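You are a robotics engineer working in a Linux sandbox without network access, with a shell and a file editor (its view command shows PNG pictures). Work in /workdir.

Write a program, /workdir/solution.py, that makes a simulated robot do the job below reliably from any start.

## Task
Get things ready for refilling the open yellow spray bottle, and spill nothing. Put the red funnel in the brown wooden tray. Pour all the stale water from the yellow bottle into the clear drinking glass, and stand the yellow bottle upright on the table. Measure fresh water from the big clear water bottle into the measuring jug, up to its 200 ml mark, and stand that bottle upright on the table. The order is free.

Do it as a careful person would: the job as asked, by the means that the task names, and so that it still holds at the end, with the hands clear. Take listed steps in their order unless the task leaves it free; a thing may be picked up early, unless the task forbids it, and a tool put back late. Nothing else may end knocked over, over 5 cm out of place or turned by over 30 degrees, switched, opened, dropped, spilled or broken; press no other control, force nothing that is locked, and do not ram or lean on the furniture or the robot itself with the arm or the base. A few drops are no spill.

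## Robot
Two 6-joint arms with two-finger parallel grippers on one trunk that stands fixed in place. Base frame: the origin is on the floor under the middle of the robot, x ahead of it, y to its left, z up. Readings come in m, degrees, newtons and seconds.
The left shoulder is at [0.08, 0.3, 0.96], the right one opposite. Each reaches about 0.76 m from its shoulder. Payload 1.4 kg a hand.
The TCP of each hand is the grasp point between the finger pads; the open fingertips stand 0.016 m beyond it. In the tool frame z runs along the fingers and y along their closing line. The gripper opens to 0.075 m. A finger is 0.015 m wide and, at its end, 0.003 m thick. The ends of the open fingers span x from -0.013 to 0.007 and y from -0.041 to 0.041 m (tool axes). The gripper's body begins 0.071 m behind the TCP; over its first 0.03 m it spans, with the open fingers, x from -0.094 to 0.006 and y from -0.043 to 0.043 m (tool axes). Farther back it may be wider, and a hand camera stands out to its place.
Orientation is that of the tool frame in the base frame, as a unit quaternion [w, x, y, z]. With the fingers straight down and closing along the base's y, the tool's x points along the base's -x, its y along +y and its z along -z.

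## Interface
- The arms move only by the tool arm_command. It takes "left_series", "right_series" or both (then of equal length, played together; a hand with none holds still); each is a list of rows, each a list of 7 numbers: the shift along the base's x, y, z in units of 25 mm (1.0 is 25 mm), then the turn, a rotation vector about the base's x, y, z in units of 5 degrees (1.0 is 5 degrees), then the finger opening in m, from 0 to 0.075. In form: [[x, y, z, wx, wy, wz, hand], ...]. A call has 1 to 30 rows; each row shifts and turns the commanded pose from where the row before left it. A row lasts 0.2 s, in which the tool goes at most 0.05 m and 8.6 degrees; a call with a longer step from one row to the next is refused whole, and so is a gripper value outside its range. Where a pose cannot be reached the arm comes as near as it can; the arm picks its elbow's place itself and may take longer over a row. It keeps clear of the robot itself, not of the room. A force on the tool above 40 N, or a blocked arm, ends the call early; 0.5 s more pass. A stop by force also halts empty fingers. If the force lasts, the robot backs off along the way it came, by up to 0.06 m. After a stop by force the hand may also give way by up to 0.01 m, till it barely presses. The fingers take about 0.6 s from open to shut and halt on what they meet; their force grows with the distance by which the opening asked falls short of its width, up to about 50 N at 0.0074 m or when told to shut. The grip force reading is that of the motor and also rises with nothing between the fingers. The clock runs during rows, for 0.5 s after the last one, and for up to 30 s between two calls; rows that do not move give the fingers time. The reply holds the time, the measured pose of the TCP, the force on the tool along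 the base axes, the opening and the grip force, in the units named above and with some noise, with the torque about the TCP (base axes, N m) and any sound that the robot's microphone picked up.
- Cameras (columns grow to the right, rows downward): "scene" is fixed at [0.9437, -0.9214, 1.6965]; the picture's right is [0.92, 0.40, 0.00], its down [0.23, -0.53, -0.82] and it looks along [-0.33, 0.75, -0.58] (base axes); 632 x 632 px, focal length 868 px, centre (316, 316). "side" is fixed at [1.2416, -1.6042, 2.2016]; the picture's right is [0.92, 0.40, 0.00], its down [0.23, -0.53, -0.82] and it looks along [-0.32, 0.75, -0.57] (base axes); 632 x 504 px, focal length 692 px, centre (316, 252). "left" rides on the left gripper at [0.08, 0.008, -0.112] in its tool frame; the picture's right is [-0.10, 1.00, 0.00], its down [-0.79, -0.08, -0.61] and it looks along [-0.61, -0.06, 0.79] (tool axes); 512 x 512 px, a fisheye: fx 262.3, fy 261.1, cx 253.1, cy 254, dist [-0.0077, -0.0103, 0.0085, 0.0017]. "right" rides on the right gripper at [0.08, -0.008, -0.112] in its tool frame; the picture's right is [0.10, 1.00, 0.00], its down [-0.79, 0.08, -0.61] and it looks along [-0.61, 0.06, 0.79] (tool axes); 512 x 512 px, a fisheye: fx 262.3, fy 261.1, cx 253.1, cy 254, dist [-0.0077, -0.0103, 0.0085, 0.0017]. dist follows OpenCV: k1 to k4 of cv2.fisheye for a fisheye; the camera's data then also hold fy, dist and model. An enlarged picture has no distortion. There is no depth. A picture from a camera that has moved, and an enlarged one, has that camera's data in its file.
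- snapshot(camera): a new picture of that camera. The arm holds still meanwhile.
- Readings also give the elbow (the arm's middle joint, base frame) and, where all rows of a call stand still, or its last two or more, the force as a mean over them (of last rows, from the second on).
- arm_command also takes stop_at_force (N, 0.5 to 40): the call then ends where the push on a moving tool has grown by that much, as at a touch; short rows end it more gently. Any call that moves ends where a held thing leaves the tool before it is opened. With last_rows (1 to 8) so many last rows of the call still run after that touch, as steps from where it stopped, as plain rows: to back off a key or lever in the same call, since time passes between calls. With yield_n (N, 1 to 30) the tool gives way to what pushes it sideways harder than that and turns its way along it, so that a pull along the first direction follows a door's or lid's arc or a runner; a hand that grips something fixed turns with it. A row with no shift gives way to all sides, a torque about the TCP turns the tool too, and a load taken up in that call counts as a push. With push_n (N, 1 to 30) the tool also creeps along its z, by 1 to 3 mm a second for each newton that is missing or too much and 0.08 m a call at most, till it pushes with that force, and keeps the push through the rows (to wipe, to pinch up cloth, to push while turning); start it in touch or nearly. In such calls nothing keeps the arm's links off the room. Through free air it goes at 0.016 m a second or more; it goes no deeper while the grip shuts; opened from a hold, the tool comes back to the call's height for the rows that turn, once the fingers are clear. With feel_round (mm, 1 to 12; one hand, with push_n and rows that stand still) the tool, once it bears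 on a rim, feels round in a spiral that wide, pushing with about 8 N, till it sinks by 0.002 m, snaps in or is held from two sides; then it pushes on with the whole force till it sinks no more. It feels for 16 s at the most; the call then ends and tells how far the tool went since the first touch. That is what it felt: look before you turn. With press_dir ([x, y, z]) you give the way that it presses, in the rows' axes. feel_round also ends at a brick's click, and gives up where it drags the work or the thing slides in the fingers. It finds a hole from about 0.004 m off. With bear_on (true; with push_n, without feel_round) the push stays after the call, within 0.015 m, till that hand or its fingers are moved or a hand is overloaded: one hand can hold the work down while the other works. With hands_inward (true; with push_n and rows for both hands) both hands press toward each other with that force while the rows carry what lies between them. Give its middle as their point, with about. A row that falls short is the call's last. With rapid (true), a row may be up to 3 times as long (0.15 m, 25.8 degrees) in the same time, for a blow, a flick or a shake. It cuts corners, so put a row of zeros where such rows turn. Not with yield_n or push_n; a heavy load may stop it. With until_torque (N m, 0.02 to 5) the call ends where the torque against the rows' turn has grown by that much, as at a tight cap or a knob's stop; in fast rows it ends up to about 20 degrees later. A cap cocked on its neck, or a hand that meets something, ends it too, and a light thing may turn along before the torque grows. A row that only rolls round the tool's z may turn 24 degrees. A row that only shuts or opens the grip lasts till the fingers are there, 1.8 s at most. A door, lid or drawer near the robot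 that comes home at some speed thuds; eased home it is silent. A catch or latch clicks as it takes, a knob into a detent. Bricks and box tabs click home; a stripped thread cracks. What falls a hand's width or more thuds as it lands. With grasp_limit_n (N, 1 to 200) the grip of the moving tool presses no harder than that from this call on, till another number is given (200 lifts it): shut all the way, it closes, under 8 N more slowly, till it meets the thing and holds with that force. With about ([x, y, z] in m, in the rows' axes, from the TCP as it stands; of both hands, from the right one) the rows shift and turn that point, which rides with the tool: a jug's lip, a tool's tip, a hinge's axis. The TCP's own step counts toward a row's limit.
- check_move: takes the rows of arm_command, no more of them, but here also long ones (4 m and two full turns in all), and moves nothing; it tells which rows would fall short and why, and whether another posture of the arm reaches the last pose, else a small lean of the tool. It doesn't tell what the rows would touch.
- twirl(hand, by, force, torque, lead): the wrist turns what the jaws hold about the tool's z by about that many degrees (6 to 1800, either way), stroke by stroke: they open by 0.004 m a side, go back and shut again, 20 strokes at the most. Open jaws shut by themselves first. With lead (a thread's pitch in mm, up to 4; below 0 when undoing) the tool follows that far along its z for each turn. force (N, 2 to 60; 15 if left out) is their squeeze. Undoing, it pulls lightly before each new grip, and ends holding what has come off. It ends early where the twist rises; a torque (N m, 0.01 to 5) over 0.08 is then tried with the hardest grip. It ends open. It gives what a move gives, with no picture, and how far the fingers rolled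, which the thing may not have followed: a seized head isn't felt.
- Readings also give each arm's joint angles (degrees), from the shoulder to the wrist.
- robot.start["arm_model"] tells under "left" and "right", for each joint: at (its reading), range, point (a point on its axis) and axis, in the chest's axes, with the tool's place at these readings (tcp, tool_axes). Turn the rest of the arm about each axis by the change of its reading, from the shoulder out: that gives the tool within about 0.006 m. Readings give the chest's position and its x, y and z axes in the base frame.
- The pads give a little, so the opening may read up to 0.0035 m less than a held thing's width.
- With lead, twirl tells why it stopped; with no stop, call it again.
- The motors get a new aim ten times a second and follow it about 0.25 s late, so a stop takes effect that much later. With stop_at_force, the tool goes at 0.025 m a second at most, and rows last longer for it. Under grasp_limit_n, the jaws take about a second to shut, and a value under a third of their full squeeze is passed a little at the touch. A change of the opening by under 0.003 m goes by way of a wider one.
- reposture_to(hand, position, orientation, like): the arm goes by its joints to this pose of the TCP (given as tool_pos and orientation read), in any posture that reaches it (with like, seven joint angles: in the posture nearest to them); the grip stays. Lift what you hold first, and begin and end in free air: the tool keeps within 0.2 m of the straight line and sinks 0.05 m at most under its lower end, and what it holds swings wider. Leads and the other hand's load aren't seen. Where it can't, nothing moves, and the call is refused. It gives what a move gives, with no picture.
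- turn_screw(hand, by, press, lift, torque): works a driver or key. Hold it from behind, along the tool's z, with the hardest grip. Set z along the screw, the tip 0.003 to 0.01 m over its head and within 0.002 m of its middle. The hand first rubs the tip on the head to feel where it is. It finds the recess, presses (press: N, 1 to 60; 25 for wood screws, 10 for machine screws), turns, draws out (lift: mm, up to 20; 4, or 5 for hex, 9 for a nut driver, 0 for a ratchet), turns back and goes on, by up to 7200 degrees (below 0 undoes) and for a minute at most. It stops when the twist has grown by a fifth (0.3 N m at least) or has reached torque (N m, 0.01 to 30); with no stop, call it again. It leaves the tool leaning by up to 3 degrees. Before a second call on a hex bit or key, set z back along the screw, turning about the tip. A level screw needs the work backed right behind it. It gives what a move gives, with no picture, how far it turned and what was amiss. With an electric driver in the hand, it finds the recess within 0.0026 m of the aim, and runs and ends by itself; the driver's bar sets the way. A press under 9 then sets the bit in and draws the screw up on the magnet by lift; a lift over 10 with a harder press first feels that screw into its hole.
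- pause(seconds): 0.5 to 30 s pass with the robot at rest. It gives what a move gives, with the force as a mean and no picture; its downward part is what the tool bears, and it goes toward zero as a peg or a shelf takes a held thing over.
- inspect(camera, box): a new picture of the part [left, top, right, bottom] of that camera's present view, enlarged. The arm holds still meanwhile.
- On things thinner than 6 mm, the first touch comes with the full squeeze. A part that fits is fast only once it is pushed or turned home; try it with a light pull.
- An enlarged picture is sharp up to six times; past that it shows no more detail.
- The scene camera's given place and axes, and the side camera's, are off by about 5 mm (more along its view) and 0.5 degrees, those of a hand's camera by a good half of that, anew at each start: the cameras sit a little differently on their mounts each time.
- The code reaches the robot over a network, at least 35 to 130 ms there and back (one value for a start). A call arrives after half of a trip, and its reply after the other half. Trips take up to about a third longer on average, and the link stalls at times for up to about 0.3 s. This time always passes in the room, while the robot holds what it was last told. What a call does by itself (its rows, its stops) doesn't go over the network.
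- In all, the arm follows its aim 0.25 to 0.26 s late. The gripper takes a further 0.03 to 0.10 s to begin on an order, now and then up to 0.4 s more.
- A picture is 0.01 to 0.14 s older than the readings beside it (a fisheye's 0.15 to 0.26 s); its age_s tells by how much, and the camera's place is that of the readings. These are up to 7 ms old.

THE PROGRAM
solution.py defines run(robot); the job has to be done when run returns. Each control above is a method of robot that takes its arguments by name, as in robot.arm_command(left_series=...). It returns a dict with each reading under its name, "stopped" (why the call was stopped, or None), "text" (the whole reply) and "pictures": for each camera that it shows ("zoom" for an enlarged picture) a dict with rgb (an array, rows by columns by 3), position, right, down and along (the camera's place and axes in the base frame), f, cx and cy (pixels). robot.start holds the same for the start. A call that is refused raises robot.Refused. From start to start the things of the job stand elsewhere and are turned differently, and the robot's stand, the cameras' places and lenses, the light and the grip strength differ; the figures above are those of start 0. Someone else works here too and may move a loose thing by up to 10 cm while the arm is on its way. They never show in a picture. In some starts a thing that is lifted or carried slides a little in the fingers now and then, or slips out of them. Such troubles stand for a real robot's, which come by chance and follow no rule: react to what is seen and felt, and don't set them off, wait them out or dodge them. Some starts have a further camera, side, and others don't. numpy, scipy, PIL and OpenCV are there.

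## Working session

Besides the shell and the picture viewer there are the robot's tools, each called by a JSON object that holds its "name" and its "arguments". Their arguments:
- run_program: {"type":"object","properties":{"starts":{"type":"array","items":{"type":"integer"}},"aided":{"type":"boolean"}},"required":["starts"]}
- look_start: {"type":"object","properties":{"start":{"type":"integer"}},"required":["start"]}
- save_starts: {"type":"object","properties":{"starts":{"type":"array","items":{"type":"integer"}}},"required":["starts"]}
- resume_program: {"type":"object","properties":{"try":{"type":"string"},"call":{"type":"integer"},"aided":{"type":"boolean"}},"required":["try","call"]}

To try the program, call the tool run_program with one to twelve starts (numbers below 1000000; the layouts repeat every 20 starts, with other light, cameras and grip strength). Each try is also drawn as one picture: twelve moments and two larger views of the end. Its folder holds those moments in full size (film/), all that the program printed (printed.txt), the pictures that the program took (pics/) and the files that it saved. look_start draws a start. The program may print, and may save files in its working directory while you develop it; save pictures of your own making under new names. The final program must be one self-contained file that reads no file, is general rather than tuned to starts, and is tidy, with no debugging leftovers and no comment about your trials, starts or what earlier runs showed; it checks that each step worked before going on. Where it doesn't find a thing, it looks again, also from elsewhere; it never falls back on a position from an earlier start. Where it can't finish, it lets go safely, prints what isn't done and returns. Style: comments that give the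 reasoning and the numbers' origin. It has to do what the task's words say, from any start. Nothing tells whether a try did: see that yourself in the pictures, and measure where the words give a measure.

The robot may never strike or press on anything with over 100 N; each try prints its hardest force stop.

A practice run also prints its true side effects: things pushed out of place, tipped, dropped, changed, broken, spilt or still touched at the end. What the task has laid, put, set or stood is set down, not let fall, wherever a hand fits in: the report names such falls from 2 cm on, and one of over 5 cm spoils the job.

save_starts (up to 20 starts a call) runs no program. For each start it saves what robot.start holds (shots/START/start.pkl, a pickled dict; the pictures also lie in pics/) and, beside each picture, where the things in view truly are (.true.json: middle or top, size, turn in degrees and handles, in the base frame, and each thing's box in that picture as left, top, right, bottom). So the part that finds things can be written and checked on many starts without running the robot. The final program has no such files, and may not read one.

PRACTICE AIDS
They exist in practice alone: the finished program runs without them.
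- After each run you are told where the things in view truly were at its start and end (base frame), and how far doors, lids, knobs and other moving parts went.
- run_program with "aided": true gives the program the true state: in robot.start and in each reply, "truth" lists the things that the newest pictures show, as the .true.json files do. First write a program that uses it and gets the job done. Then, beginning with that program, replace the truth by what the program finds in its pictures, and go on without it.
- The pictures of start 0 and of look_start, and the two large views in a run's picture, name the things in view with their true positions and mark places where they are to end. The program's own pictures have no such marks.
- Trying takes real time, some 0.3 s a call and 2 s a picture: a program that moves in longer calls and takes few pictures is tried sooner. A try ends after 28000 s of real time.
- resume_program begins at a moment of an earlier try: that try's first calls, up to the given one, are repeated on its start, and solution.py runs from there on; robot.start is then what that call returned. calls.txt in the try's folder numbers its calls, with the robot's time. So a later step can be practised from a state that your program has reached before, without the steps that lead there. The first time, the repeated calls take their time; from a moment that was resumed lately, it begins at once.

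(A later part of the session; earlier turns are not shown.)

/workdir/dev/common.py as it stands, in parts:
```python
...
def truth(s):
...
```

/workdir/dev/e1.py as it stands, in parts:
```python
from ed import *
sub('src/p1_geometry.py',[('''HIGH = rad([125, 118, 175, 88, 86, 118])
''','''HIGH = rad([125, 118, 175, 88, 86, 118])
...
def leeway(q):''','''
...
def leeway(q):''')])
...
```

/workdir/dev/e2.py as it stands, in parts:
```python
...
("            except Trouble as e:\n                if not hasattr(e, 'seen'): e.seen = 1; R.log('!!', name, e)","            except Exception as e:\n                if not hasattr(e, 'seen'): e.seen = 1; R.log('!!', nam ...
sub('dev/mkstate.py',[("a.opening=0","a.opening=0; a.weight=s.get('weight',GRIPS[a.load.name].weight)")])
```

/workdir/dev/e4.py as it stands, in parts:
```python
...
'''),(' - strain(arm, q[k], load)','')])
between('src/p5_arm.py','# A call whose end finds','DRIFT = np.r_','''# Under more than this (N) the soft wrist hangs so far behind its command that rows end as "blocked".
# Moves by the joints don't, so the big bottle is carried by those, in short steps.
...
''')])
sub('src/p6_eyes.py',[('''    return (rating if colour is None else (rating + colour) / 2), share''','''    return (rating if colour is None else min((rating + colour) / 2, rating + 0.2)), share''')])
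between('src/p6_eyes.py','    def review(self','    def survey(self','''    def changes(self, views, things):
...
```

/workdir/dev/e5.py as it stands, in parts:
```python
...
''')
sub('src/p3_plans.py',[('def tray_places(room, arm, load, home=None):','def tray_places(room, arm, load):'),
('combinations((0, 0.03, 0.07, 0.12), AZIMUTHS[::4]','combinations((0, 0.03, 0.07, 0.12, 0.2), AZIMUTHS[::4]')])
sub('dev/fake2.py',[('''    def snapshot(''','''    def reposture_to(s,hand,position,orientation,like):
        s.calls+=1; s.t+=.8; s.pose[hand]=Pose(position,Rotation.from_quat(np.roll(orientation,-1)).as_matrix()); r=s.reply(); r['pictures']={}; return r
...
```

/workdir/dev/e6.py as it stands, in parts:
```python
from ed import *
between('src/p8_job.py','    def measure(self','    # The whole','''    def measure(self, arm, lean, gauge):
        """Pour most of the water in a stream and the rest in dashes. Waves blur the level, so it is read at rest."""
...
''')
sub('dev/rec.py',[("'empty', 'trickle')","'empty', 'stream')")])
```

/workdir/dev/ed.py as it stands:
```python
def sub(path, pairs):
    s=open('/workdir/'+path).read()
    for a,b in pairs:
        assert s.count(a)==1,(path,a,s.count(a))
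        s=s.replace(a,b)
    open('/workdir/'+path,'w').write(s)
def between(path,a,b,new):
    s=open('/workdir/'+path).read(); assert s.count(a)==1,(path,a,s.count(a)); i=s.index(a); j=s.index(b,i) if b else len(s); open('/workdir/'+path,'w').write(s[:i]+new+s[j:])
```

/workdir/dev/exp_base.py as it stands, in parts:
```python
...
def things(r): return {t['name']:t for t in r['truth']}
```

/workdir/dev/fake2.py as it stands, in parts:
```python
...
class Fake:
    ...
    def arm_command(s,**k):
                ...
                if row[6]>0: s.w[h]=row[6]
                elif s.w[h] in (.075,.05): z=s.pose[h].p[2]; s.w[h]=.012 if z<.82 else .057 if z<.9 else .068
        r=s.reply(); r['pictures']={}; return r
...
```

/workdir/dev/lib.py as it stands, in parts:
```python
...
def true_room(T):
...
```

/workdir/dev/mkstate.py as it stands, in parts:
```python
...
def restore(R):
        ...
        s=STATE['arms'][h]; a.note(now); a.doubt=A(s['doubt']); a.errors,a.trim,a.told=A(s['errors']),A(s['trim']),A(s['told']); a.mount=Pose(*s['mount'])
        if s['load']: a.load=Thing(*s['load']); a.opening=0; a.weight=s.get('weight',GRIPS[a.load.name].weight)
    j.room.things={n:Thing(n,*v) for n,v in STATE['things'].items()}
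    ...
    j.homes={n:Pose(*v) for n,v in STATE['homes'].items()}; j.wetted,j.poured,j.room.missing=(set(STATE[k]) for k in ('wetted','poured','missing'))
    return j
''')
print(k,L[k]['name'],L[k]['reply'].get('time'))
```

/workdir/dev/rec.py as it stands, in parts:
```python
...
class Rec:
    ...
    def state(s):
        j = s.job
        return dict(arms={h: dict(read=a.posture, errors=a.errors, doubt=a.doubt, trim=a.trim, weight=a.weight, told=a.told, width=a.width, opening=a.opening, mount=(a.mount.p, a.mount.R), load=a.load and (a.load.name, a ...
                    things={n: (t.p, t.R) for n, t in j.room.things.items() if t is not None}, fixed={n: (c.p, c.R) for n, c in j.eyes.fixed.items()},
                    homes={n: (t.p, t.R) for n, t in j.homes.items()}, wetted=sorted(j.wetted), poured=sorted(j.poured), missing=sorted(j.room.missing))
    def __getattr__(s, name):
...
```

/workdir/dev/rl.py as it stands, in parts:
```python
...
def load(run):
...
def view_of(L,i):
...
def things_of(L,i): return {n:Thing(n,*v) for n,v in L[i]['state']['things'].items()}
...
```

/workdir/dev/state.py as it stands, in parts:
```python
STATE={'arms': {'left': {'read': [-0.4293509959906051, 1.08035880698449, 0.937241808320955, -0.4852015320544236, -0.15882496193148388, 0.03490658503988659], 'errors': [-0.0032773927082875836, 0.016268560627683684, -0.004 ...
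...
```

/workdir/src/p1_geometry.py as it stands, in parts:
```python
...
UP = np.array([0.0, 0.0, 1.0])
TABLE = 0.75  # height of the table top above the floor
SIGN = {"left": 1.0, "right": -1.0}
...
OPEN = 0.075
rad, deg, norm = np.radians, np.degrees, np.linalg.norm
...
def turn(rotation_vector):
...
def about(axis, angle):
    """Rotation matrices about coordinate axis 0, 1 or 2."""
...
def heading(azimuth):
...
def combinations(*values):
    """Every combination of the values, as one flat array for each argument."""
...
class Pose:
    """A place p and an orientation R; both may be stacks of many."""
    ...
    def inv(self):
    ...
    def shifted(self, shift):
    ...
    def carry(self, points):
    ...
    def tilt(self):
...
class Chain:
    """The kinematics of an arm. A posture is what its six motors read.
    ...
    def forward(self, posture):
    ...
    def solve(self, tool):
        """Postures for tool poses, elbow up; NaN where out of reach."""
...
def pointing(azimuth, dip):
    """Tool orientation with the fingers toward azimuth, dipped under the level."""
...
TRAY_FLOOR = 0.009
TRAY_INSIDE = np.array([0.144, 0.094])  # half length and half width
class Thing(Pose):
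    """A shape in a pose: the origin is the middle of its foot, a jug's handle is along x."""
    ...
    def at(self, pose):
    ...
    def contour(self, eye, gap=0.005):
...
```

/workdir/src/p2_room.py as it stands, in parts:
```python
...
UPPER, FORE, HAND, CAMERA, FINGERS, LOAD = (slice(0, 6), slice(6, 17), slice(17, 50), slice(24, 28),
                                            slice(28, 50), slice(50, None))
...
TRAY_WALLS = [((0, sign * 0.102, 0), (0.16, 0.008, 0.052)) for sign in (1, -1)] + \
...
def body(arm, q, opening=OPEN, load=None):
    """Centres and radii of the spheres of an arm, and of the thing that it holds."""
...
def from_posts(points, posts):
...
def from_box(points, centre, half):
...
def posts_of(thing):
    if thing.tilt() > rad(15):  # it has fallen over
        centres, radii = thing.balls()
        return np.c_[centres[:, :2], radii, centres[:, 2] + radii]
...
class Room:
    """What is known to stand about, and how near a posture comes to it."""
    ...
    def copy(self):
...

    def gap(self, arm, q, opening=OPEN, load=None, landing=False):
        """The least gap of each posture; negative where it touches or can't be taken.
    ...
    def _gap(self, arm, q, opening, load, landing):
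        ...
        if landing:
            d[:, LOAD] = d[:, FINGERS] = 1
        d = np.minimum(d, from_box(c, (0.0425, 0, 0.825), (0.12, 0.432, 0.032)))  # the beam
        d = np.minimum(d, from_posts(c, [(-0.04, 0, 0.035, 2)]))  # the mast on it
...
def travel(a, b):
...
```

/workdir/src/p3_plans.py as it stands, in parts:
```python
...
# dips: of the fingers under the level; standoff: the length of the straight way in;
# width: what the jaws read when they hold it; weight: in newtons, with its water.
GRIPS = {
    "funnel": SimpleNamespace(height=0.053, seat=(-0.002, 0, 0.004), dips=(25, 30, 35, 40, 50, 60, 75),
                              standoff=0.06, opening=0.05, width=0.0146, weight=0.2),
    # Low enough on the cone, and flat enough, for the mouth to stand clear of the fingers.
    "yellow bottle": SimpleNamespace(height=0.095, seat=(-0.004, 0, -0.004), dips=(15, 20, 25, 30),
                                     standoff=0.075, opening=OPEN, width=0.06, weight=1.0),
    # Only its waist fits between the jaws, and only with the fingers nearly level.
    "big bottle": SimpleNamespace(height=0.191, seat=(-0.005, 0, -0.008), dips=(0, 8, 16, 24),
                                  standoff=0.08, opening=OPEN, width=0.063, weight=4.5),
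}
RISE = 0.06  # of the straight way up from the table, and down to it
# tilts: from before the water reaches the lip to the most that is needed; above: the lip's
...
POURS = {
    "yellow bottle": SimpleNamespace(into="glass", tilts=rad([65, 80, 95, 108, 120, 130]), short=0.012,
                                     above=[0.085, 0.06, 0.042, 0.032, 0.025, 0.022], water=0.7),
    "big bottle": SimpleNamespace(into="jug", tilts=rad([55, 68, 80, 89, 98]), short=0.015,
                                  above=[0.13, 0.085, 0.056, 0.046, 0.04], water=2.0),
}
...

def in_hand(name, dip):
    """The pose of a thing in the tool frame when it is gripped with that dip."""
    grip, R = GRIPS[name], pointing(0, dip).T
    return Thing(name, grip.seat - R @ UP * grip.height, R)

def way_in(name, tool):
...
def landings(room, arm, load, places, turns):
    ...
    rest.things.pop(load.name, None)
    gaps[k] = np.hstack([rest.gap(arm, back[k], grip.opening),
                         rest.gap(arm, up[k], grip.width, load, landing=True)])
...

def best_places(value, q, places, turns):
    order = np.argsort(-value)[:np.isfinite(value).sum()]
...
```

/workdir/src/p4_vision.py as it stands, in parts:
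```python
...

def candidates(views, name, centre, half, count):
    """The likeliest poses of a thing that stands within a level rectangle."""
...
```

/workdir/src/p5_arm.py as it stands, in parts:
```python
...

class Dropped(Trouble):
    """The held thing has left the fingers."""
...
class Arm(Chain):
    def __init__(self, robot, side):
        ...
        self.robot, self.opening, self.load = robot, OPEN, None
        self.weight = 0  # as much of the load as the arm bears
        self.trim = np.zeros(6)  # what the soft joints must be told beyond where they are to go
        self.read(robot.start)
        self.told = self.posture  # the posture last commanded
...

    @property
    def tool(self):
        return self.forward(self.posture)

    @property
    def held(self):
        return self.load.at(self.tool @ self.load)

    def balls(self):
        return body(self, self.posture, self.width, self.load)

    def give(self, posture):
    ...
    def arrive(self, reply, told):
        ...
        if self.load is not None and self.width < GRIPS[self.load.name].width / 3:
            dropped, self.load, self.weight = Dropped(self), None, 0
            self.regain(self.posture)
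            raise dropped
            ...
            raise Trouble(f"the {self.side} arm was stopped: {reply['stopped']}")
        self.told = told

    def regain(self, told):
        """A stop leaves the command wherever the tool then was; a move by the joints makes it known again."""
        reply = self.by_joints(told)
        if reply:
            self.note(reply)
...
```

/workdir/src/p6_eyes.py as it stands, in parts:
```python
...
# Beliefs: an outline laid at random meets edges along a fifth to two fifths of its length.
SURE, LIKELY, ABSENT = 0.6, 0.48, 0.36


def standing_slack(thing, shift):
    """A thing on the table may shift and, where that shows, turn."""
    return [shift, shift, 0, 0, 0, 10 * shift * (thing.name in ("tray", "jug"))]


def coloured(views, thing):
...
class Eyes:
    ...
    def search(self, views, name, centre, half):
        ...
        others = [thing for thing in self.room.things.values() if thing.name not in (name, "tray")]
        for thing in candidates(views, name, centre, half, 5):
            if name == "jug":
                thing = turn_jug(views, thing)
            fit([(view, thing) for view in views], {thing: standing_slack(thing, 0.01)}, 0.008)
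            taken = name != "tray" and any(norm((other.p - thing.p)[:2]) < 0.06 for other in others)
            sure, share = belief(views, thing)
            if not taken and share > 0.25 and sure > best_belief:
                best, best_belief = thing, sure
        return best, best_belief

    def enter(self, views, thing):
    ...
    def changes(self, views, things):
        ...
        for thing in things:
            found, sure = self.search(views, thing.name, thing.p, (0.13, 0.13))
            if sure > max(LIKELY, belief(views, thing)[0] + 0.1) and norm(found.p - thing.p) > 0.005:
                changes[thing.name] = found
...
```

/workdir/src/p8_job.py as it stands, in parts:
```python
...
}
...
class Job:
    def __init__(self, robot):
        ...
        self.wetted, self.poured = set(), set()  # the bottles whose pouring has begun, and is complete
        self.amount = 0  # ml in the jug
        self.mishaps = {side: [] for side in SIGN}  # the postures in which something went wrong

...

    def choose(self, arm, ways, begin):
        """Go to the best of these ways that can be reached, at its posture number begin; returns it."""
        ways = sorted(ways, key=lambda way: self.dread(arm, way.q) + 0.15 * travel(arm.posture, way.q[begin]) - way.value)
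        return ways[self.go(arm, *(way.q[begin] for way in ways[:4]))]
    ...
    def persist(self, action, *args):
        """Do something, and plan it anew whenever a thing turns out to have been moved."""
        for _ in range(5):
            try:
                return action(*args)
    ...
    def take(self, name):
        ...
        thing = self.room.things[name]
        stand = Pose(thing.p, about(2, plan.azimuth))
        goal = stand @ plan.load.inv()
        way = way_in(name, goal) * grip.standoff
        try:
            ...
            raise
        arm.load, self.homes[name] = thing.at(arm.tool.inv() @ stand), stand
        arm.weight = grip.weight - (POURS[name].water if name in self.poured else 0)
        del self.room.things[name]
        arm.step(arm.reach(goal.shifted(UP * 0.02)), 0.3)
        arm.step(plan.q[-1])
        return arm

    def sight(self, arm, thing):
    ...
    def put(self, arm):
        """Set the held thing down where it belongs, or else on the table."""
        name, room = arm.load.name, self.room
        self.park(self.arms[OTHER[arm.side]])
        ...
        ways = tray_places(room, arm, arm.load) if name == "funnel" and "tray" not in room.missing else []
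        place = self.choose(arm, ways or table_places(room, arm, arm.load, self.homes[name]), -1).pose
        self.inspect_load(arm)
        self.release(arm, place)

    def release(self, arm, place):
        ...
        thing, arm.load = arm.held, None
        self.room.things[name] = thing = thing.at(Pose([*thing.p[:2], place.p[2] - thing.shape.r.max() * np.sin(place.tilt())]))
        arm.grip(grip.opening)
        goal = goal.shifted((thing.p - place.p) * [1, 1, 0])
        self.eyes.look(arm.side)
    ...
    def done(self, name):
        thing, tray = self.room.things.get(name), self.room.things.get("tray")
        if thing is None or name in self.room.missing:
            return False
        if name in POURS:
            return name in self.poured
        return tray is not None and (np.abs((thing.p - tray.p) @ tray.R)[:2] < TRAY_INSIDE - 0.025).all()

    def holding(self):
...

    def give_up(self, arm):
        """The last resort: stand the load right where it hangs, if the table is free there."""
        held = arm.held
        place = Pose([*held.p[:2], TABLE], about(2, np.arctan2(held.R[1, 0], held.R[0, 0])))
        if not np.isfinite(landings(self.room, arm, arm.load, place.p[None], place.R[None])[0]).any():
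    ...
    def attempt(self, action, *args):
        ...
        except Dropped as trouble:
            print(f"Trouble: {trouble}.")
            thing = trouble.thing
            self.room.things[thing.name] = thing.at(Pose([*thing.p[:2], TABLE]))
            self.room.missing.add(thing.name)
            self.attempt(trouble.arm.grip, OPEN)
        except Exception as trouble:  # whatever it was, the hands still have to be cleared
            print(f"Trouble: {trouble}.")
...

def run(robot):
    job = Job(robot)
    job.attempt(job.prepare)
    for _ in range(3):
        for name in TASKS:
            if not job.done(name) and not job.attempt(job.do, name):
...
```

View /workdir/view/a.png

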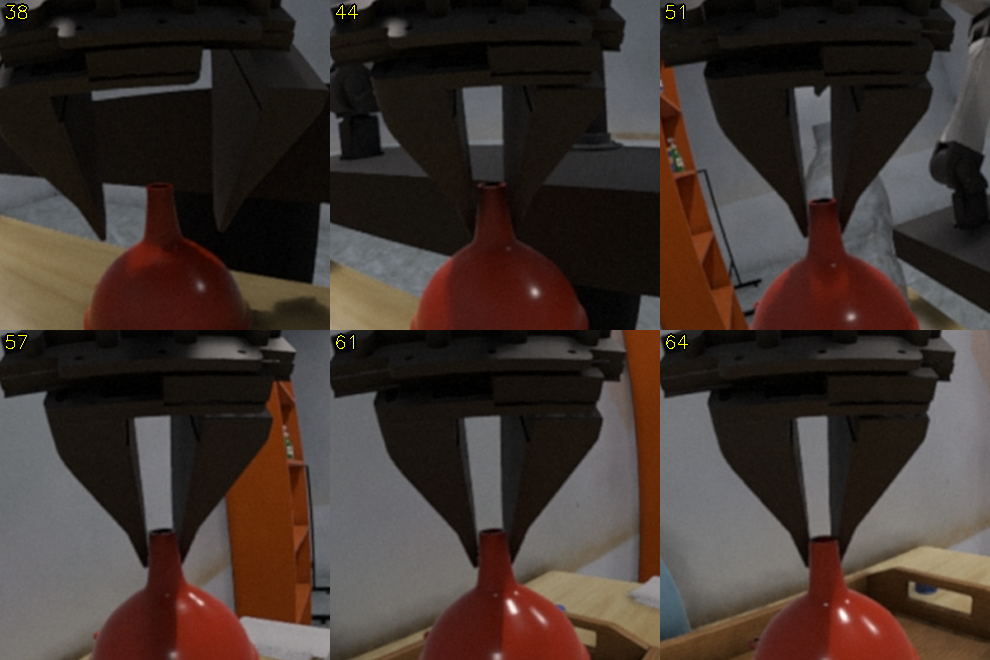

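```bash
cd /workdir/dev; export OMP_NUM_THREADS=1; python - <<'EOF'
from rl import *
import os
for run in sorted(os.listdir('/workdir/runs')):
    if run[:3] not in('014','016','018'): continue
    L=load(run); H={}
    for i,e in enumerate(L):
        if not e['state']: continue
        for h,a in e['state']['arms'].items():
            if a['load']: H.setdefault(a['load'][0][:3],[]).append(a['width']*1000)
    print(run,'  '.join('%s %.1f %+.1f %+.1f'%(k,w[0],min(w)-w[0],max(w)-w[0]) for k,w in H.items()))
EOF
grep -h " load " ../runs/018*/log.txt ../runs/016*/log.txt | awk '{print $4}' | sort -n | head -5 | tr '\n' ' '; grep -h "lowered" ../runs/018*/log.txt | cut -c14-60 | tr '\n' ';'
```

```text
014_start13 fun 14.8 +0.0 +0.0  yel 60.6 -0.3 +0.0  big 66.1 -0.3 +0.0
014_start17 fun 14.3 +0.0 +0.0  yel 60.6 -0.3 +0.0  big 65.0 -0.3 +0.0
014_start7 fun 15.1 -0.1 +0.0  yel 60.6 -0.4 +0.0  big 65.3 -0.1 +0.0
014_start9 fun 14.1 +0.0 +0.0  yel 60.9 -0.4 +0.0  big 65.5 +0.0 +0.2
016_start10 fun 14.7 +0.0 +0.0  yel 59.8 -0.3 +0.0  big 64.8 -0.4 +0.0
016_start11 fun 14.2 +0.0 +0.0  yel 60.2 -0.5 +0.0  big 64.6 +0.0 +0.2
016_start12 fun 14.8 +0.0 +0.0  yel 60.2 -3.2 +0.0  big 64.4 -0.8 +0.0
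016_start17 fun 14.6 +0.0 +0.0  yel 60.3 -0.2 +0.0  big 65.5 -0.2 +0.0
016_start4 fun 14.6 +0.0 +0.0  yel 60.4 -0.4 +0.0  big 63.8 -0.2 +0.0
016_start7 fun 14.9 +0.0 +0.0  yel 60.2 -0.4 +0.0  big 65.3 -0.3 +0.1
018_start25 fun 14.8 +0.0 +0.0  yel 59.8 -0.4 +0.0  big 65.0 -0.4 +0.0
018_start34 fun 14.8 +0.0 +0.0  yel 59.7 -0.4 +0.0  big 64.0 -0.4 +0.0
018_start35 fun 14.6 +0.0 +0.0  yel 60.4 -0.4 +0.0  big 65.9 +0.0 +0.2
018_start36 fun 13.9 -13.9 +0.0  big 64.4 -0.9 +0.0  yel 60.9 -0.3 +0.0
018_start38 fun 14.9 -0.4 +0.0  yel 60.7 -0.3 +0.0  big 64.4 -0.4 +0.0
018_start39 fun 14.5 +0.0 +0.0  yel 60.1 -0.3 +0.0  big 64.9 -0.2 +0.0
0.54 0.55 0.56 0.56 0.57 owered: foot 17.8 tilt 1.6; lowered: foot 0.1 tilt 1.1; lowered: foot 1.2 tilt 1.5;owered: foot 12.7 tilt 1.7; lowered: foot 0.2 tilt 1.4; lowered: foot -0.1 tilt 1.6;owered: foot 17.4 tilt 0.6; lowered: foot 1.0 tilt 1.3; lowered: foot 1.4 tilt 1.1; lowered: foot 1.7 tilt 1.1; lowered: foot 1.4 tilt 2.1;owered: foot 11.5 tilt 1.2; lowered: foot -2.0 tilt 0.9; lowered: foot 0.4 tilt 1.3;owered: foot 10.5 tilt 1.0; lowered: foot -0.1 tilt 1.2; lowered: foot 0.9 tilt 1.4;
```

```bash
cd /workdir/dev; cp -r ../src ../bak_src_1315; cat > e7.py <<'EOF'
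from ed import *
sub('src/p1_geometry.py',[
('''    def balls(self):
        balls = self.shape.balls()
''','''    @property
    def fallen(self):
        return self.tilt() > rad(15)

    def balls(self):
        balls = self.shape.balls()
''')])
sub('src/p2_room.py',[
('    if thing.tilt() > rad(15):  # it has fallen over\n','    if thing.fallen:\n'),
('''    def gap(self, arm, q,''','''    def in_tray(self, point):
        tray = self.things.get("tray")
        return tray is not None and (np.abs((point - tray.p) @ tray.R)[:2] < TRAY_INSIDE).all()

    def under(self, point):
        """The spot under a point on which a thing would stand."""
        return np.array([*point[:2], TABLE + TRAY_FLOOR * self.in_tray(point)])

    def gap(self, arm, q,'''),
('''            d[:, LOAD] = d[:, FINGERS] = 1
''','''            d[:, LOAD] = 1
            d[:, FINGERS] += 0.015
'''),
])
sub('src/p3_plans.py',[
('''# width: what the jaws read when they hold it; weight: in newtons, with its water.''',
 '''# width: what the jaws read when they hold it; play: how much less they may read, as it slides down
# its taper, before it needs a new hold; weight: in newtons, with its water.'''),
('width=0.0146, weight=0.2','width=0.0146, play=0.001, weight=0.2'),
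('width=0.06, weight=1.0','width=0.06, play=0.005, weight=1.0'),
('width=0.063, weight=4.5),\n}\n','''width=0.065, play=0.005, weight=4.5),
}
# A funnel on its side is taken with the very fingertips, since its spout lies on the table.
# The dips are those that the fingers will have once it stands again.
FALLEN = SimpleNamespace(height=0.05, seat=(-0.003, 0, 0.009), dips=(-25, -12, 0, 12, 25, 150, 162))
'''),
('''def in_hand(name, dip):
    """The pose of a thing in the tool frame when it is gripped with that dip."""
    grip, R = GRIPS[name], pointing(0, dip).T
''','''def in_hand(name, grip, dip):
    """The pose of a thing in the tool frame when it is gripped with that dip."""
    R = pointing(0, dip).T
'''),
('rest.gap(arm, back[k], grip.opening),','rest.gap(arm, back[k], grip.opening, landing=True),'),
])
between('src/p3_plans.py','def best_places(',None,'''def put_downs(room, arm, load, spots, costs, home):
    """The ways to stand the load on one of these spots, best first.

    A bottle is to be turned as it was at home. The funnel may be turned any way, and may lean so that a steep
    hold reaches farther or a level one clears the tray: up to 60 degrees it settles on its mouth by itself.
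    """
    if load.name == "funnel":
        i, azimuth, lean = combinations(range(len(spots)), AZIMUTHS, rad([0, 10, 20, 45, -25, -45]))
        places = spots[i] + UP * load.shape.r.max() * np.sin(np.abs(lean))[:, None]
        turns, costs = about(2, azimuth) @ about(1, -lean), costs[i] + 1.2 * np.abs(lean)
    else:
        i, twist = combinations(range(len(spots)), rad([0, -15, 15, -40, 40]))
        places, turns, costs = spots[i], about(2, twist) @ home.R, costs[i] + np.abs(twist)
    value, q = landings(room, arm, load, places, turns)
    order = np.argsort(costs - value)[:min(np.isfinite(value).sum(), 300)]
    return [SimpleNamespace(value=value[k] - costs[k], q=q[k], pose=Pose(places[k], turns[k])) for k in order]


def table_places(room, arm, load, home):
    """The ways to stand the load on the table, as near as may be to where it was taken from."""
    away, toward = combinations((0.03, 0.07, 0.12, 0.2), AZIMUTHS[::4])
    spots = np.vstack([home.p, home.p + heading(toward) * away[:, None]])
    on_table = room.wall[1] - spots @ room.wall[0] < 0.65 if room.wall else np.ones(len(spots), bool)
    k = np.r_[True, on_table[1:]]  # the table is deeper than that, measured from the wall
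    return put_downs(room, arm, load, np.array([room.under(spot) for spot in spots[k]]), 8 * np.r_[0, away][k], home)


def tray_places(room, arm, load):
    """The ways to stand the load in the tray."""
    reach = TRAY_INSIDE - load.shape.r.max() - 0.016
    x, y = combinations(np.linspace(-1, 1, 7) * reach[0], np.linspace(-1, 1, 4) * reach[1])
    spots = room.things["tray"].carry(np.c_[x, y, np.full(len(x), TRAY_FLOOR)])
    return put_downs(room, arm, load, spots, np.zeros(len(x)), None)


def plans(room, arms, name):
    """The ways to take a thing and use it."""
    thing, free, found = room.things[name], room.copy(), []
    free.arms = {side: body(arm, PARK[side]) for side, arm in arms.items()}
    grip = FALLEN if thing.fallen else GRIPS[name]
    poses = Pose(np.tile(thing.p, (len(AZIMUTHS), 1)), thing.R @ about(2, AZIMUTHS))
    for arm, dip in itertools.product(arms.values(), rad(grip.dips)):
        load = in_hand(name, grip, dip)
        value, q = landings(free, arm, load, poses.p, poses.R)
        if not np.isfinite(value).any():
            continue
        uses = pours(free, arm, load) if name in POURS else tray_places(free, arm, load)
        if thing.fallen and not uses:  # stood up on the table, it can be taken again
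            uses = table_places(free, arm, load, thing)
        if not uses:
            continue
        begins, values = np.array([use.q[0] for use in uses]), np.array([use.value for use in uses])
        for i in np.flatnonzero(np.isfinite(value)):
            total = value[i] + (values - 0.15 * travel(q[i, -1], begins)).max() - 0.05 * abs(q[i, 0, 4])
            found.append(SimpleNamespace(value=total - 0.15 * dip * (name in POURS), arm=arm, load=load, pose=poses[i], q=q[i]))
    return found
''')
between('src/p4_vision.py','def candidates(',None,'''def candidates(views, name, centre, half, stances, count):
    """The likeliest poses of a thing within a level rectangle; stances are the poses that it can have on a spot."""
    step = 0.016 if name == "tray" else 0.008
    axes = [np.arange(c - h, c + h, step) for c, h in zip(centre, half)]
    places = np.dstack([*np.meshgrid(*axes, indexing="ij"), np.full([len(a) for a in axes], centre[2])])
    score = np.zeros((len(stances),) + places.shape[:2], np.float32)
    tiles = itertools.product(*(np.array_split(np.arange(len(a)), int(len(a) / 16) + 1) for a in axes))
    for (i, j), view in itertools.product(list(tiles), views):  # within a tile the outline hardly changes
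        tile = places[np.ix_(i, j)].reshape(-1, 1, 3)
        middle = tile.mean((0, 1))
        for k, stance in enumerate(stances):
            points, normals, kinds = Thing(name, middle + stance.p, stance.R).contour(view.camera.p, max(step, 0.01))
            points = points + tile - middle
            seen = view.frames(points)
            if seen.any():
                e = view.evidence(name, points, normals, kinds, 0.6 * step)
                score[k][np.ix_(i, j)] += np.where(seen, e, 0.12).mean(1).reshape(len(i), len(j))
    best, found = score.max(0), []
    for _ in range(count):
        i, j = np.unravel_index(best.argmax(), best.shape)
        stance = stances[score[:, i, j].argmax()]
        found.append(Thing(name, places[i, j] + stance.p, stance.R))
        best[norm(places - places[i, j], axis=-1) < 3 * step] = -1
    return found
''')
sub('src/p6_eyes.py',[
('''SURE, LIKELY, ABSENT = 0.6, 0.48, 0.36
''','''SURE, LIKELY, ABSENT = 0.6, 0.48, 0.36
# The stances that are searched. A fallen funnel rests on its rim and its spout, or leans on something.
UPRIGHT = [Pose((0, 0, 0))]
TURNED = [Pose((0, 0, 0), about(2, yaw)) for yaw in AZIMUTHS[:24]]
LYING = [Pose(UP * 0.04 * np.sin(tilt), about(2, yaw) @ about(1, tilt)) for yaw in AZIMUTHS[::2] for tilt in rad([90, 118])]
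'''),
('''    """A thing on the table may shift and, where that shows, turn."""
''','''    """A thing on the table may shift and, where that shows, turn."""
    if thing.fallen:
        return [shift] * 3 + [20 * shift] * 3
'''),
('''        for thing in candidates(views, name, centre, half, 5):
            if name == "jug":
                thing = turn_jug(views, thing)
            fit([(view, thing) for view in views], {thing: standing_slack(thing, 0.01)}, 0.008)
            taken = name != "tray" and any(norm((other.p - thing.p)[:2]) < 0.06 for other in others)
            sure, share = belief(views, thing)
            if not taken and share > 0.25 and sure > best_belief:
                best, best_belief = thing, sure
        return best, best_belief
''','''        for stances in {"tray": [TURNED], "funnel": [UPRIGHT, LYING]}.get(name, [UPRIGHT]):
            for thing in candidates(views, name, centre, half, stances, 5):
                if name == "jug":
                    thing = turn_jug(views, thing)
                if name == "funnel":
                    thing.p[2] += self.room.under(thing.p)[2] - centre[2]
                fit([(view, thing) for view in views], {thing: standing_slack(thing, 0.01)}, 0.008)
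                taken = name != "tray" and any(norm((other.p - thing.p)[:2]) < 0.06 for other in others)
                sure, share = belief(views, thing)
                if not taken and share > 0.25 and sure > best_belief + 0.05 * thing.fallen:
                    best, best_belief = thing, sure
            if best_belief > SURE + 0.1:
                break
        return best, best_belief
'''),
('''            found, sure = self.search(views, thing.name, thing.p, (0.13, 0.13))
''','''            centre = self.room.under(thing.p) if thing.name == "funnel" else thing.p
            found, sure = self.search(views, thing.name, centre, (0.13, 0.13))
'''),
])
sub('src/p5_arm.py',[
('''class Dropped(Trouble):''','''class Slid(Trouble):
    """The held thing has slid so far that it should be set down and taken anew."""


class Dropped(Trouble):'''),
('''        self.weight = 0  # as much of the load as the arm bears
''','''        self.weight = 0  # as much of the load as the arm bears
        self.firm = None  # the least width of the jaws at which their hold is firm; None once it is not
'''),
('''            dropped, self.load, self.weight = Dropped(self), None, 0
''','''            dropped, self.load, self.weight, self.firm = Dropped(self), None, 0, None
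'''),
('''        self.told = told

    def regain''','''        self.told = told
        if self.firm and self.width < self.firm:
            self.firm = None
            raise Slid(f"the {self.load.name} slides in the fingers")

    def regain'''),
])
sub('src/p8_job.py',[
('''        self.amount = 0  # ml in the jug
''','''        self.stood = set()  # the things that were last set down by a hand, not dropped
        self.amount = 0  # ml in the jug
'''),
('''        stand = Pose(thing.p, about(2, plan.azimuth))
        goal = stand @ plan.load.inv()
''','''        goal = plan.pose @ plan.load.inv()
'''),
('''        arm.load, self.homes[name] = thing.at(arm.tool.inv() @ stand), stand
        arm.weight = grip.weight - (POURS[name].water if name in self.poured else 0)
        del self.room.things[name]
        arm.step(arm.reach(goal.shifted(UP * 0.02)), 0.3)
        arm.step(plan.q[-1])
        return arm
''','''        arm.load, self.homes[name] = thing.at(arm.tool.inv() @ plan.pose), plan.pose
        arm.weight = grip.weight - (POURS[name].water if name in self.poured else 0)
        arm.firm = None if thing.fallen else arm.width - grip.play
        del self.room.things[name]
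        self.stood.discard(name)
        try:
            arm.step(arm.reach(goal.shifted(UP * 0.02)), 0.3)
            arm.step(plan.q[-1])
        except Slid:
            self.persist(self.inspect_load, arm)
            self.release(arm, plan.pose)
            raise
        return arm
'''),
('''        """Set the held thing down where it belongs, or else on the table."""
''','''        """Set the held thing down where it belongs, or else on the table; if it slides, wherever is nearest."""
'''),
('''        place = self.choose(arm, ways or table_places(room, arm, arm.load, self.homes[name]), -1).pose
        self.inspect_load(arm)
''','''        hurry = not arm.firm and not self.homes[name].tilt()
        if hurry or not ways:
            ways += table_places(room, arm, arm.load, self.homes[name])
        place = self.choose(arm, ways, -1, haste=2 if hurry else 0.15).pose
        arm.firm = None  # from here on, down is the nearest way
        self.inspect_load(arm)
'''),
('''    def choose(self, arm, ways, begin):''','''    def choose(self, arm, ways, begin, haste=0.15):'''),
('''self.dread(arm, way.q) + 0.15 * travel''','''self.dread(arm, way.q) + haste * travel'''),
('''        self.room.things[name] = thing = thing.at(Pose([*thing.p[:2], place.p[2] - thing.shape.r.max() * np.sin(place.tilt())]))
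        arm.grip(grip.opening)
''','''        self.room.things[name] = thing = thing.at(Pose(self.room.under(thing.p)))
        self.stood.add(name)
        arm.grip(grip.opening)
'''),
('''        thing, tray = self.room.things.get(name), self.room.things.get("tray")
        if thing is None or name in self.room.missing:
            return False
        if name in POURS:
            return name in self.poured
        return tray is not None and (np.abs((thing.p - tray.p) @ tray.R)[:2] < TRAY_INSIDE - 0.025).all()
''','''        thing = self.room.things.get(name)
        if thing is None or thing.fallen or name in self.room.missing:
            return False
        return name in self.poured if name in POURS else name in self.stood and self.room.in_tray(thing.p)
'''),
('''            print(f"Trouble: {trouble}.")
            thing = trouble.thing
            self.room.things[thing.name] = thing.at(Pose([*thing.p[:2], TABLE]))
            self.room.missing.add(thing.name)
            self.attempt(trouble.arm.grip, OPEN)
''','''            print(f"Trouble: {trouble}.")
            self.attempt(self.lose, trouble.arm, trouble.thing)
        except Slid as trouble:
            print(f"Trouble: {trouble}.")
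'''),
('''    def give_up(self, arm):''','''    def lose(self, arm, thing):
        """After a drop: the thing is somewhere below, perhaps between the fingers, so these back off."""
        grip, tool = GRIPS[thing.name], arm.tool
        back = arm.solve(tool.shifted(-way_in(thing.name, tool) * grip.standoff))
        free = self.room.gap(arm, back, grip.opening) > 0.01
        self.room.things[thing.name] = thing.at(Pose(self.room.under(thing.p)))
        self.room.missing.add(thing.name)
        arm.trim = np.zeros(6)
        arm.grip(grip.opening)
        if free:
            arm.slide(arm.forward(back))

    def give_up(self, arm):'''),
('    for _ in range(3):\n        for name in TASKS:','    for _ in range(5):\n        for name in TASKS:'),
('place = Pose([*held.p[:2], TABLE], about(2,','place = Pose(self.room.under(held.p), about(2,'),
])
sub('dev/rec.py',[("weight=a.weight,","weight=a.weight, firm=a.firm,"),("missing=sorted(j.room.missing))","missing=sorted(j.room.missing), stood=sorted(j.stood))")])
sub('dev/mkstate.py',[("a.opening=0;","a.opening=0; a.firm=s.get('firm',a.width-GRIPS[a.load.name].play);"),("    return j\n","    j.stood=set(STATE.get('stood',[]))\n    return j\n")])
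sub('dev/fake2.py',[("s.w[h]=.012 if z<.82 else .057 if z<.9 else .068","s.w[h]=.0146 if z<.82 else .06 if z<.9 else .065")])
EOF
python e7.py && ./build.sh && export OMP_NUM_THREADS=1 && time python fake2.py 7 2>&1 | tail; cat lib.py | head -30
```

```text
Trouble: the water was not seen to come to rest in the glass.
Done: putting the funnel in the tray.
Done: emptying the yellow bottle into the glass and standing it up.
Done: measuring 200 ml into the jug and standing the big bottle up.
The jug holds about 200 ml.
376.5999999999942 279
# loads the parts of the program into one namespace
import glob as _g
for _f in sorted(_g.glob('/workdir/src/p[0-9]_*.py')): exec(compile(open(_f).read(),_f,'exec'))
from common import *
np.set_printoptions(precision=3,suppress=True,linewidth=200)
NAMES={'funnel':'funnel','yellow bottle':'yellow spray bottle','glass':'tumbler','jug':'measuring jug','big bottle':'big water bottle','tray':'tray'}
def true_things(T):
    if isinstance(T,list): T={t['name']:t for t in T}
    o={}
    for k,n in NAMES.items():
        if n in T:
            t=T[n]; c=np.array(t.get('centre',t.get('top'))); R=about(2,np.radians(t['yaw']))
            z=t.get('foot_top_z',[.75])[0]
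            o[k]=Thing(k,np.array([c[0],c[1],z])-R[:,0]*{'jug':.0135,'funnel':.0055}.get(k,0),R)
    return o
def true_room(T):
    if isinstance(T,list): T={t['name']:t for t in T}
    room=Room(); room.things=true_things(T); t=room.things['tray']; n=t.R[:,1]*np.sign(t.R[0,1]); room.wall=(n,n@t.p+.19)
    X,Y=np.meshgrid((np.arange(MAP_SIZE[0])+.5)*CELL+MAP_CORNER[0],(np.arange(MAP_SIZE[1])+.5)*CELL+MAP_CORNER[1],indexing='ij')
    for k,r in (('sponge',.055),('teaspoon',.05),('hand mirror',.08)):
        if k in T: c=T[k].get('centre',T[k].get('top')); room.open_table=np.minimum(room.open_table,np.maximum(np.hypot(X-c[0],Y-c[1])-r,0)).astype(np.float32)
    return room
def read_joints(r,side):
    a=np.radians(r[side+'_joint angles']); s=-SIGN[side]
    return np.array([s*a[0],a[1],a[3],a[4],s*(a[5]-np.pi/2),s*a[6]])
def screens_for(r,own=None):
    C=[];R=[]
    for h in SIGN:
        c,rr=body(Chain(h),read_joints(r,h),r[h+'_gripper_width'])
        if h==own: k=np.r_[12:24,28:len(rr)]; c,rr=c[k],rr[k]
real	0m13.686s
user	0m13.011s
sys	0m0.415s
```

```bash
cd /workdir/dev; export OMP_NUM_THREADS=1; python - <<'EOF'
from ed import *
sub('src/p8_job.py',[("arm.firm = None if thing.fallen else arm.width - grip.play","arm.firm = arm.width - grip.play"),
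('''        hurry = not arm.firm and not self.homes[name].tilt()
        if hurry or not ways:
''','''        if not ways or not arm.firm:
'''),("haste=2 if hurry else 0.15","haste=0.15 if arm.firm else 2")])
between('src/p3_plans.py','    away, toward = combinations((0.03','def tray_places','''    away, toward = combinations((0.03, 0.07, 0.12, 0.2), AZIMUTHS[::4])
    spots = home.p + heading(toward) * away[:, None]
    k = [room.on_table(spot) for spot in spots]
    return put_downs(room, arm, load, np.array([room.under(spot) for spot in [home.p, *spots[k]]]), np.r_[0, 8 * away[k]], home)


''')
sub('src/p2_room.py',[('''    def under(self, point):''','''    def on_table(self, point):
        """Whether there is surely bare table under a point; it reaches 0.7 m out from the wall."""
        return self.wall is not None and self.wall[1] - point @ self.wall[0] < 0.65 and not self.in_tray(point)

    def under(self, point):''')])
EOF
cat > fl1.py <<'EOF'
from rl import *
import time
L=load('018_start36')
class E(Eyes):
    def __init__(s,room): s.room=room
for idx in ([81,82,83],[101,102,103],[len(L)-4,len(L)-3,len(L)-2]):
    idx=[i for i in idx if L[i]['name']=='snapshot']
    views=[view_of(L,i) for i in idx]; room=Room(); room.things=things_of(L,idx[0]); room.things.pop('funnel',None)
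    t=time.time(); f,sure=E(room).search(views,'funnel',*WORKSPACE)
    print([v.name for v in views],sure,f.p,f.R[:,2],deg(f.tilt()),'centre',f.p+f.R[:,2]*.032,'%.1fs'%(time.time()-t),[round(belief([v],f)[0],2) for v in views])
EOF
python fl1.py
cat > fl2.py <<'EOF'
from lib import *
import time
rng=np.random.default_rng(1); ok=0;n=0
for s in range(0,20):
    room=true_room(truth(s)); arms={h:Chain(h) for h in SIGN}; f=room.things['funnel']; tray=room.things['tray']; out=[]
    for rep in range(3):
        while True:
            p=f.p+(tray.p-f.p)*rng.uniform(0,1.1)+np.r_[rng.normal(size=2)*.04,0]
            g=Thing('funnel',room.under(p)+UP*.0353,about(2,rng.uniform(0,7))@about(1,rad(118)))
            c,r=g.balls(); o=[t for k,t in room.things.items() if k not in('funnel','tray')]
            ins=(c-tray.p)@tray.R
            if min((from_posts(c,posts_of(t))-r).min() for t in o)>0 and (np.min([from_box(ins,*w) for w in TRAY_WALLS],0)-r).min()>0: break
        r2=room.copy(); r2.things['funnel']=g; t=time.time(); P=plans(r2,arms,'funnel'); n+=1; ok+=bool(P)
        b=max(P,key=lambda p:p.value) if P else None
        out.append(('T' if room.in_tray(p) else 't')+(' %s %.1f dip %.0f'%(b.arm.side[0],b.value,deg(np.arctan2(-b.load.R[2,2],-b.load.R[0,2]))) if P else ' -')+' (%.0fs)'%(time.time()-t))
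    t=time.time(); P=plans(room,arms,'funnel'); print(s,out,'up %.2f %.1fs'%(max(p.value for p in P),time.time()-t))
print(ok,n)
EOF
python fl2.py
```

```text
['scene', 'left', 'right'] 0.8148884461526575 [0.636 0.137 0.802] [-0.995 -0.094 -0.042] 92.41502459073472 centre [0.604 0.134 0.8  ] 22.3s [np.float64(0.81), np.float64(0.75), np.float64(0.77)]
['scene', 'left', 'right'] 0.7898696165459151 [0.636 0.135 0.805] [-0.996 -0.064 -0.064] 93.68619555084241 centre [0.604 0.133 0.803] 21.9s [np.float64(0.82), np.float64(0.49), np.float64(0.79)]
['scene', 'scene'] 0.853920587520693 [0.636 0.139 0.797] [-0.996 -0.068 -0.056] 93.18676653226383 centre [0.604 0.137 0.795] 12.9s [np.float64(0.82), np.float64(0.83)]
0 ['t - (0s)', 'T - (0s)', 'T - (0s)'] up -0.44 2.0s
1 ['t - (0s)', 'T - (0s)', 'T - (0s)'] up -0.85 0.9s
2 ['t - (0s)', 'T - (0s)', 'T - (0s)'] up -0.38 3.1s
3 ['T - (0s)', 't - (0s)', 'T - (0s)'] up -0.23 4.8s
4 ['T - (0s)', 't - (0s)', 't r -1.4 dip -12 (1s)'] up -0.33 3.1s
5 ['t r -1.7 dip -25 (0s)', 'T - (0s)', 'T - (0s)'] up -0.39 2.8s
6 ['T - (0s)', 't - (0s)', 'T - (0s)'] up -0.24 2.7s
7 ['T - (0s)', 'T - (0s)', 't l -1.0 dip 162 (1s)'] up -0.44 2.5s
8 ['T - (0s)', 'T - (0s)', 'T - (0s)'] up -0.54 2.8s
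9 ['t - (0s)', 't r -0.9 dip 162 (1s)', 't - (0s)'] up -0.68 1.5s
10 ['t l -1.6 dip -25 (1s)', 'T - (0s)', 't - (0s)'] up -0.40 2.8s
11 ['t r -1.7 dip -25 (0s)', 't l -1.4 dip -12 (0s)', 't r -0.8 dip 162 (2s)'] up -0.25 2.7s
12 ['t r -1.7 dip -25 (0s)', 't r -1.0 dip 162 (1s)', 't l -1.2 dip -0 (2s)'] up -0.26 4.4s
13 ['t r -1.1 dip -0 (2s)', 't r -1.9 dip -25 (1s)', 't - (0s)'] up -0.64 1.6s
14 ['t - (0s)', 't r -1.1 dip -0 (1s)', 't - (0s)'] up -0.33 2.5s
15 ['t - (0s)', 'T - (0s)', 't r -1.5 dip -25 (0s)'] up -0.25 4.4s
16 ['T - (0s)', 'T - (0s)', 't l -1.5 dip 162 (1s)'] up -0.37 2.1s
17 ['t - (0s)', 'T - (0s)', 'T - (0s)'] up -0.18 2.5s
18 ['t r -1.5 dip -12 (1s)', 't l -1.2 dip -0 (2s)', 'T - (0s)'] up -0.38 4.3s
19 ['t - (0s)', 't - (0s)', 'T - (0s)'] up -0.27 2.9s
18 60
```

```bash
cd /workdir/dev; export OMP_NUM_THREADS=1; cat > fl3.py <<'EOF'
from lib import *
rng=np.random.default_rng(1); import collections; C=collections.Counter()
D=(-40,-25,-12,0,12,25,40,138,150,162,174)
for s in range(0,20):
    room=true_room(truth(s)); arms={h:Chain(h) for h in SIGN}; f=room.things['funnel']; tray=room.things['tray']
    room.arms={side: body(arm, PARK[side]) for side, arm in arms.items()}
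    for rep in range(6):
        while True:
            p=f.p+(tray.p-f.p)*rng.uniform(0,1.1)+np.r_[rng.normal(size=2)*.04,0]
            g=Thing('funnel',room.under(p)+UP*.0353,about(2,rng.uniform(0,7))@about(1,rad(118)))
            c,r=g.balls(); o=[t for k,t in room.things.items() if k not in('funnel','tray')]
            ins=(c-tray.p)@tray.R
            if min((from_posts(c,posts_of(t))-r).min() for t in o)>0 and (np.min([from_box(ins,*w) for w in TRAY_WALLS],0)-r).min()>0: break
        key='T' if room.in_tray(p) else 't'; C[key]+=1; res=set()
        for skew in (0,-25,25):
          P=Pose(np.tile(g.p,(48,1)),about(2,rad(skew))@g.R@about(2,AZIMUTHS))
          for a in arms.values():
            for d in D:
                load=in_hand('funnel',FALLEN,rad(d)); v,q=landings(room,a,load,P.p,P.R)
                lev=np.abs((P@load.inv()).R[:,2,1])<.2
                if (leeway(q).min(1)>rad(2.5))[lev].any(): res|={'reach%d'%(skew!=0)}
                if np.isfinite(v[lev]).any():
                    res|={'land%d'%(skew!=0)}
                    if skew==0: res|={'d%d'%d}
        if 'land0' in res: res.add('land1')
        if 'reach0' in res: res.add('reach1')
        for r in res: C[key+' '+r]+=1
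print(sorted(C.items()))
EOF
python fl3.py
```

```text
[('T', 50), ('T d162', 1), ('T land0', 1), ('T land1', 1), ('T reach0', 15), ('T reach1', 19), ('t', 70), ('t d-12', 13), ('t d-25', 22), ('t d-40', 23), ('t d0', 9), ('t d12', 5), ('t d162', 9), ('t d174', 14), ('t land0', 31), ('t land1', 47), ('t reach0', 65), ('t reach1', 68)]
```

```bash
cd /workdir/dev; export OMP_NUM_THREADS=1; python - <<'EOF'
from ed import *
sub('src/p3_plans.py',[("dips=(-25, -12, 0, 12, 25, 150, 162))","dips=(-25, -12, 0, 12, 160, 172))"),
('''    poses = Pose(np.tile(thing.p, (len(AZIMUTHS), 1)), thing.R @ about(2, AZIMUTHS))
''','''    # A fallen funnel may be met askew: it swings round its spout as the jaws close.
    skew, spin = combinations(rad([0, -18, 18]) if thing.fallen else [0], AZIMUTHS)
    turns = about(2, skew) @ thing.R @ about(2, spin)
    poses = Pose(thing.p + (thing.R[:, 2] - turns[:, :, 2]) * grip.height, turns)
'''),
("- 0.05 * abs(q[i, 0, 4])\n","- 0.05 * abs(q[i, 0, 4]) - abs(skew[i])\n")])
between('src/p8_job.py','\n\ndef run(robot):',None,'''
    def work(self):
        """Go through what is left to do, several times if need be, and report."""
        for _ in range(5):
            for name in TASKS:
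                if not self.done(name) and not self.attempt(self.do, name):
                    self.attempt(self.clear_hands)
            self.attempt(self.clear_hands)
            if all(map(self.done, TASKS)):
                break
        for arm in self.holding():
            self.attempt(self.give_up, arm)
        for name, task in TASKS.items():
            print(f"{'Done' if self.done(name) else 'Not done'}: {task}.")
        print(f"The jug holds about {self.amount:.0f} ml.")


def run(robot):
    job = Job(robot)
    job.attempt(job.prepare)
    job.work()
''')
EOF
python fl2.py | tail -1; cat > x7.py <<'EOF'

def exp(R):
    j=restore(R); a=j.holding()[0]; del TASKS['yellow bottle'],TASKS['big bottle']
    if not j.attempt(j.persist,j.put,a): j.attempt(j.clear_hands)
    j.work()
EOF
python mkstate.py 018_start36 46; ./build.sh rec.py state.py x7.py
```

```text
24 60
46 inspect None
```

{"name": "resume_program", "arguments": {"try": "018_start36", "call": 46, "aided": true}}

```text
start 36: the program ran to its end; ended at 212 s after 158 calls; force stops 0; side effects: none; picture: runs/019_start36/film.png
truly, at the start (base frame, m): funnel middle [0.23, 0.039, 0.782], turned -94.0 degrees; tray top [0.68, 0.04, 0.759], turned -90.0 degrees; yellow spray bottle middle [0.491, 0.29, 0.827], turned 2.0 degrees; tumbler middle [0.281, 0.204, 0.796], turned 127.0 degrees; pine table top [0.528, 0.25, 0.75], turned -90.0 degrees; big water bottle middle [0.318, -0.132, 0.908], turned 177.0 degrees; measuring jug middle [0.465, -0.002, 0.822], turned -109.0 degrees; sponge middle [0.51, 0.45, 0.766]; paper towel middle [0.579, -0.349, 0.757], its own corners [[0.492, -0.284, 0.754], [0.491, -0.286, 0.755], [0.685, -0.329, 0.757], [0.685, -0.328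, 0.756]], 54% lying open; paper towel middle [0.578, -0.347, 0.755], its own corners [[0.491, -0.283, 0.752], [0.491, -0.283, 0.753], [0.684, -0.326, 0.755], [0.684, -0.326, 0.755]], 54% lying open; paper towel middle [0.586, -0.333, 0.751], its own corners [[0.526, -0.271, 0.75], [0.526, -0.271, 0.751], [0.67, -0.311, 0.751], [0.67, -0.311, 0.75]], 54% lying open; paper towel middle [0.587, -0.335, 0.752], its own corners [[0.525, -0.273, 0.752], [0.525, -0.274, 0.752], [0.672, -0.313, 0.752], [0.672, -0.313, 0.751]], 55% lying open; paper towel middle [0.592, -0.346, 0.754], its own corners [[0.518, -0.28, 0.754], [0.518, -0.28, 0.755], [0.69, -0.327, 0.754], [0.69, -0.327, 0.753]], 54% lying open; paper towel middle [0.594, -0.344, 0.753], its own corners [[0.522, -0.275, 0.753], [0.522, -0.275, 0.753], [0.692, -0.33, 0.751], [0.692, -0.329, 0.75]], 54% lying open; teaspoon middle [0.505, 0.59, 0.757], turned -82.0 degrees; hand mirror middle [0.64, 0.53, 0.756], turned -86.0 degrees
truly, at the end (base frame, m): funnel middle [0.673, 0.101, 0.791], turned 33.0 degrees; tray top [0.68, 0.04, 0.759], turned -90.0 degrees; yellow spray bottle middle [0.491, 0.29, 0.827], turned 2.0 degrees; tumbler middle [0.281, 0.204, 0.796], turned 127.0 degrees; pine table top [0.528, 0.25, 0.75], turned -90.0 degrees; big water bottle middle [0.318, -0.132, 0.908], turned 177.0 degrees; measuring jug middle [0.418, -0.068, 0.822], turned -110.0 degrees
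truly, parts that move: blue sprayer nozzle turns from 0 (shut) to 180 (open) degrees: 180 at the start, 180 to 180 on the way, 180 at the end; blue sprayer trigger turns from 0 (shut) to 24 (open) degrees: -0 at the start, -0 to -0 on the way, -0 at the end; yellow sprayer trigger turns from 0 (shut) to 24 (open) degrees: -0 at the start, -0 to -0 on the way, -0 at the end; yellow sprayer nozzle turns from 0 (shut) to 180 (open) degrees: 180 at the start, 180 to 180 on the way, 180 at the end
Trouble: the funnel slides in the fingers.
Trouble: the funnel has slipped out of the fingers.
Done: putting the funnel in the tray.
The jug holds about 0 ml.
```

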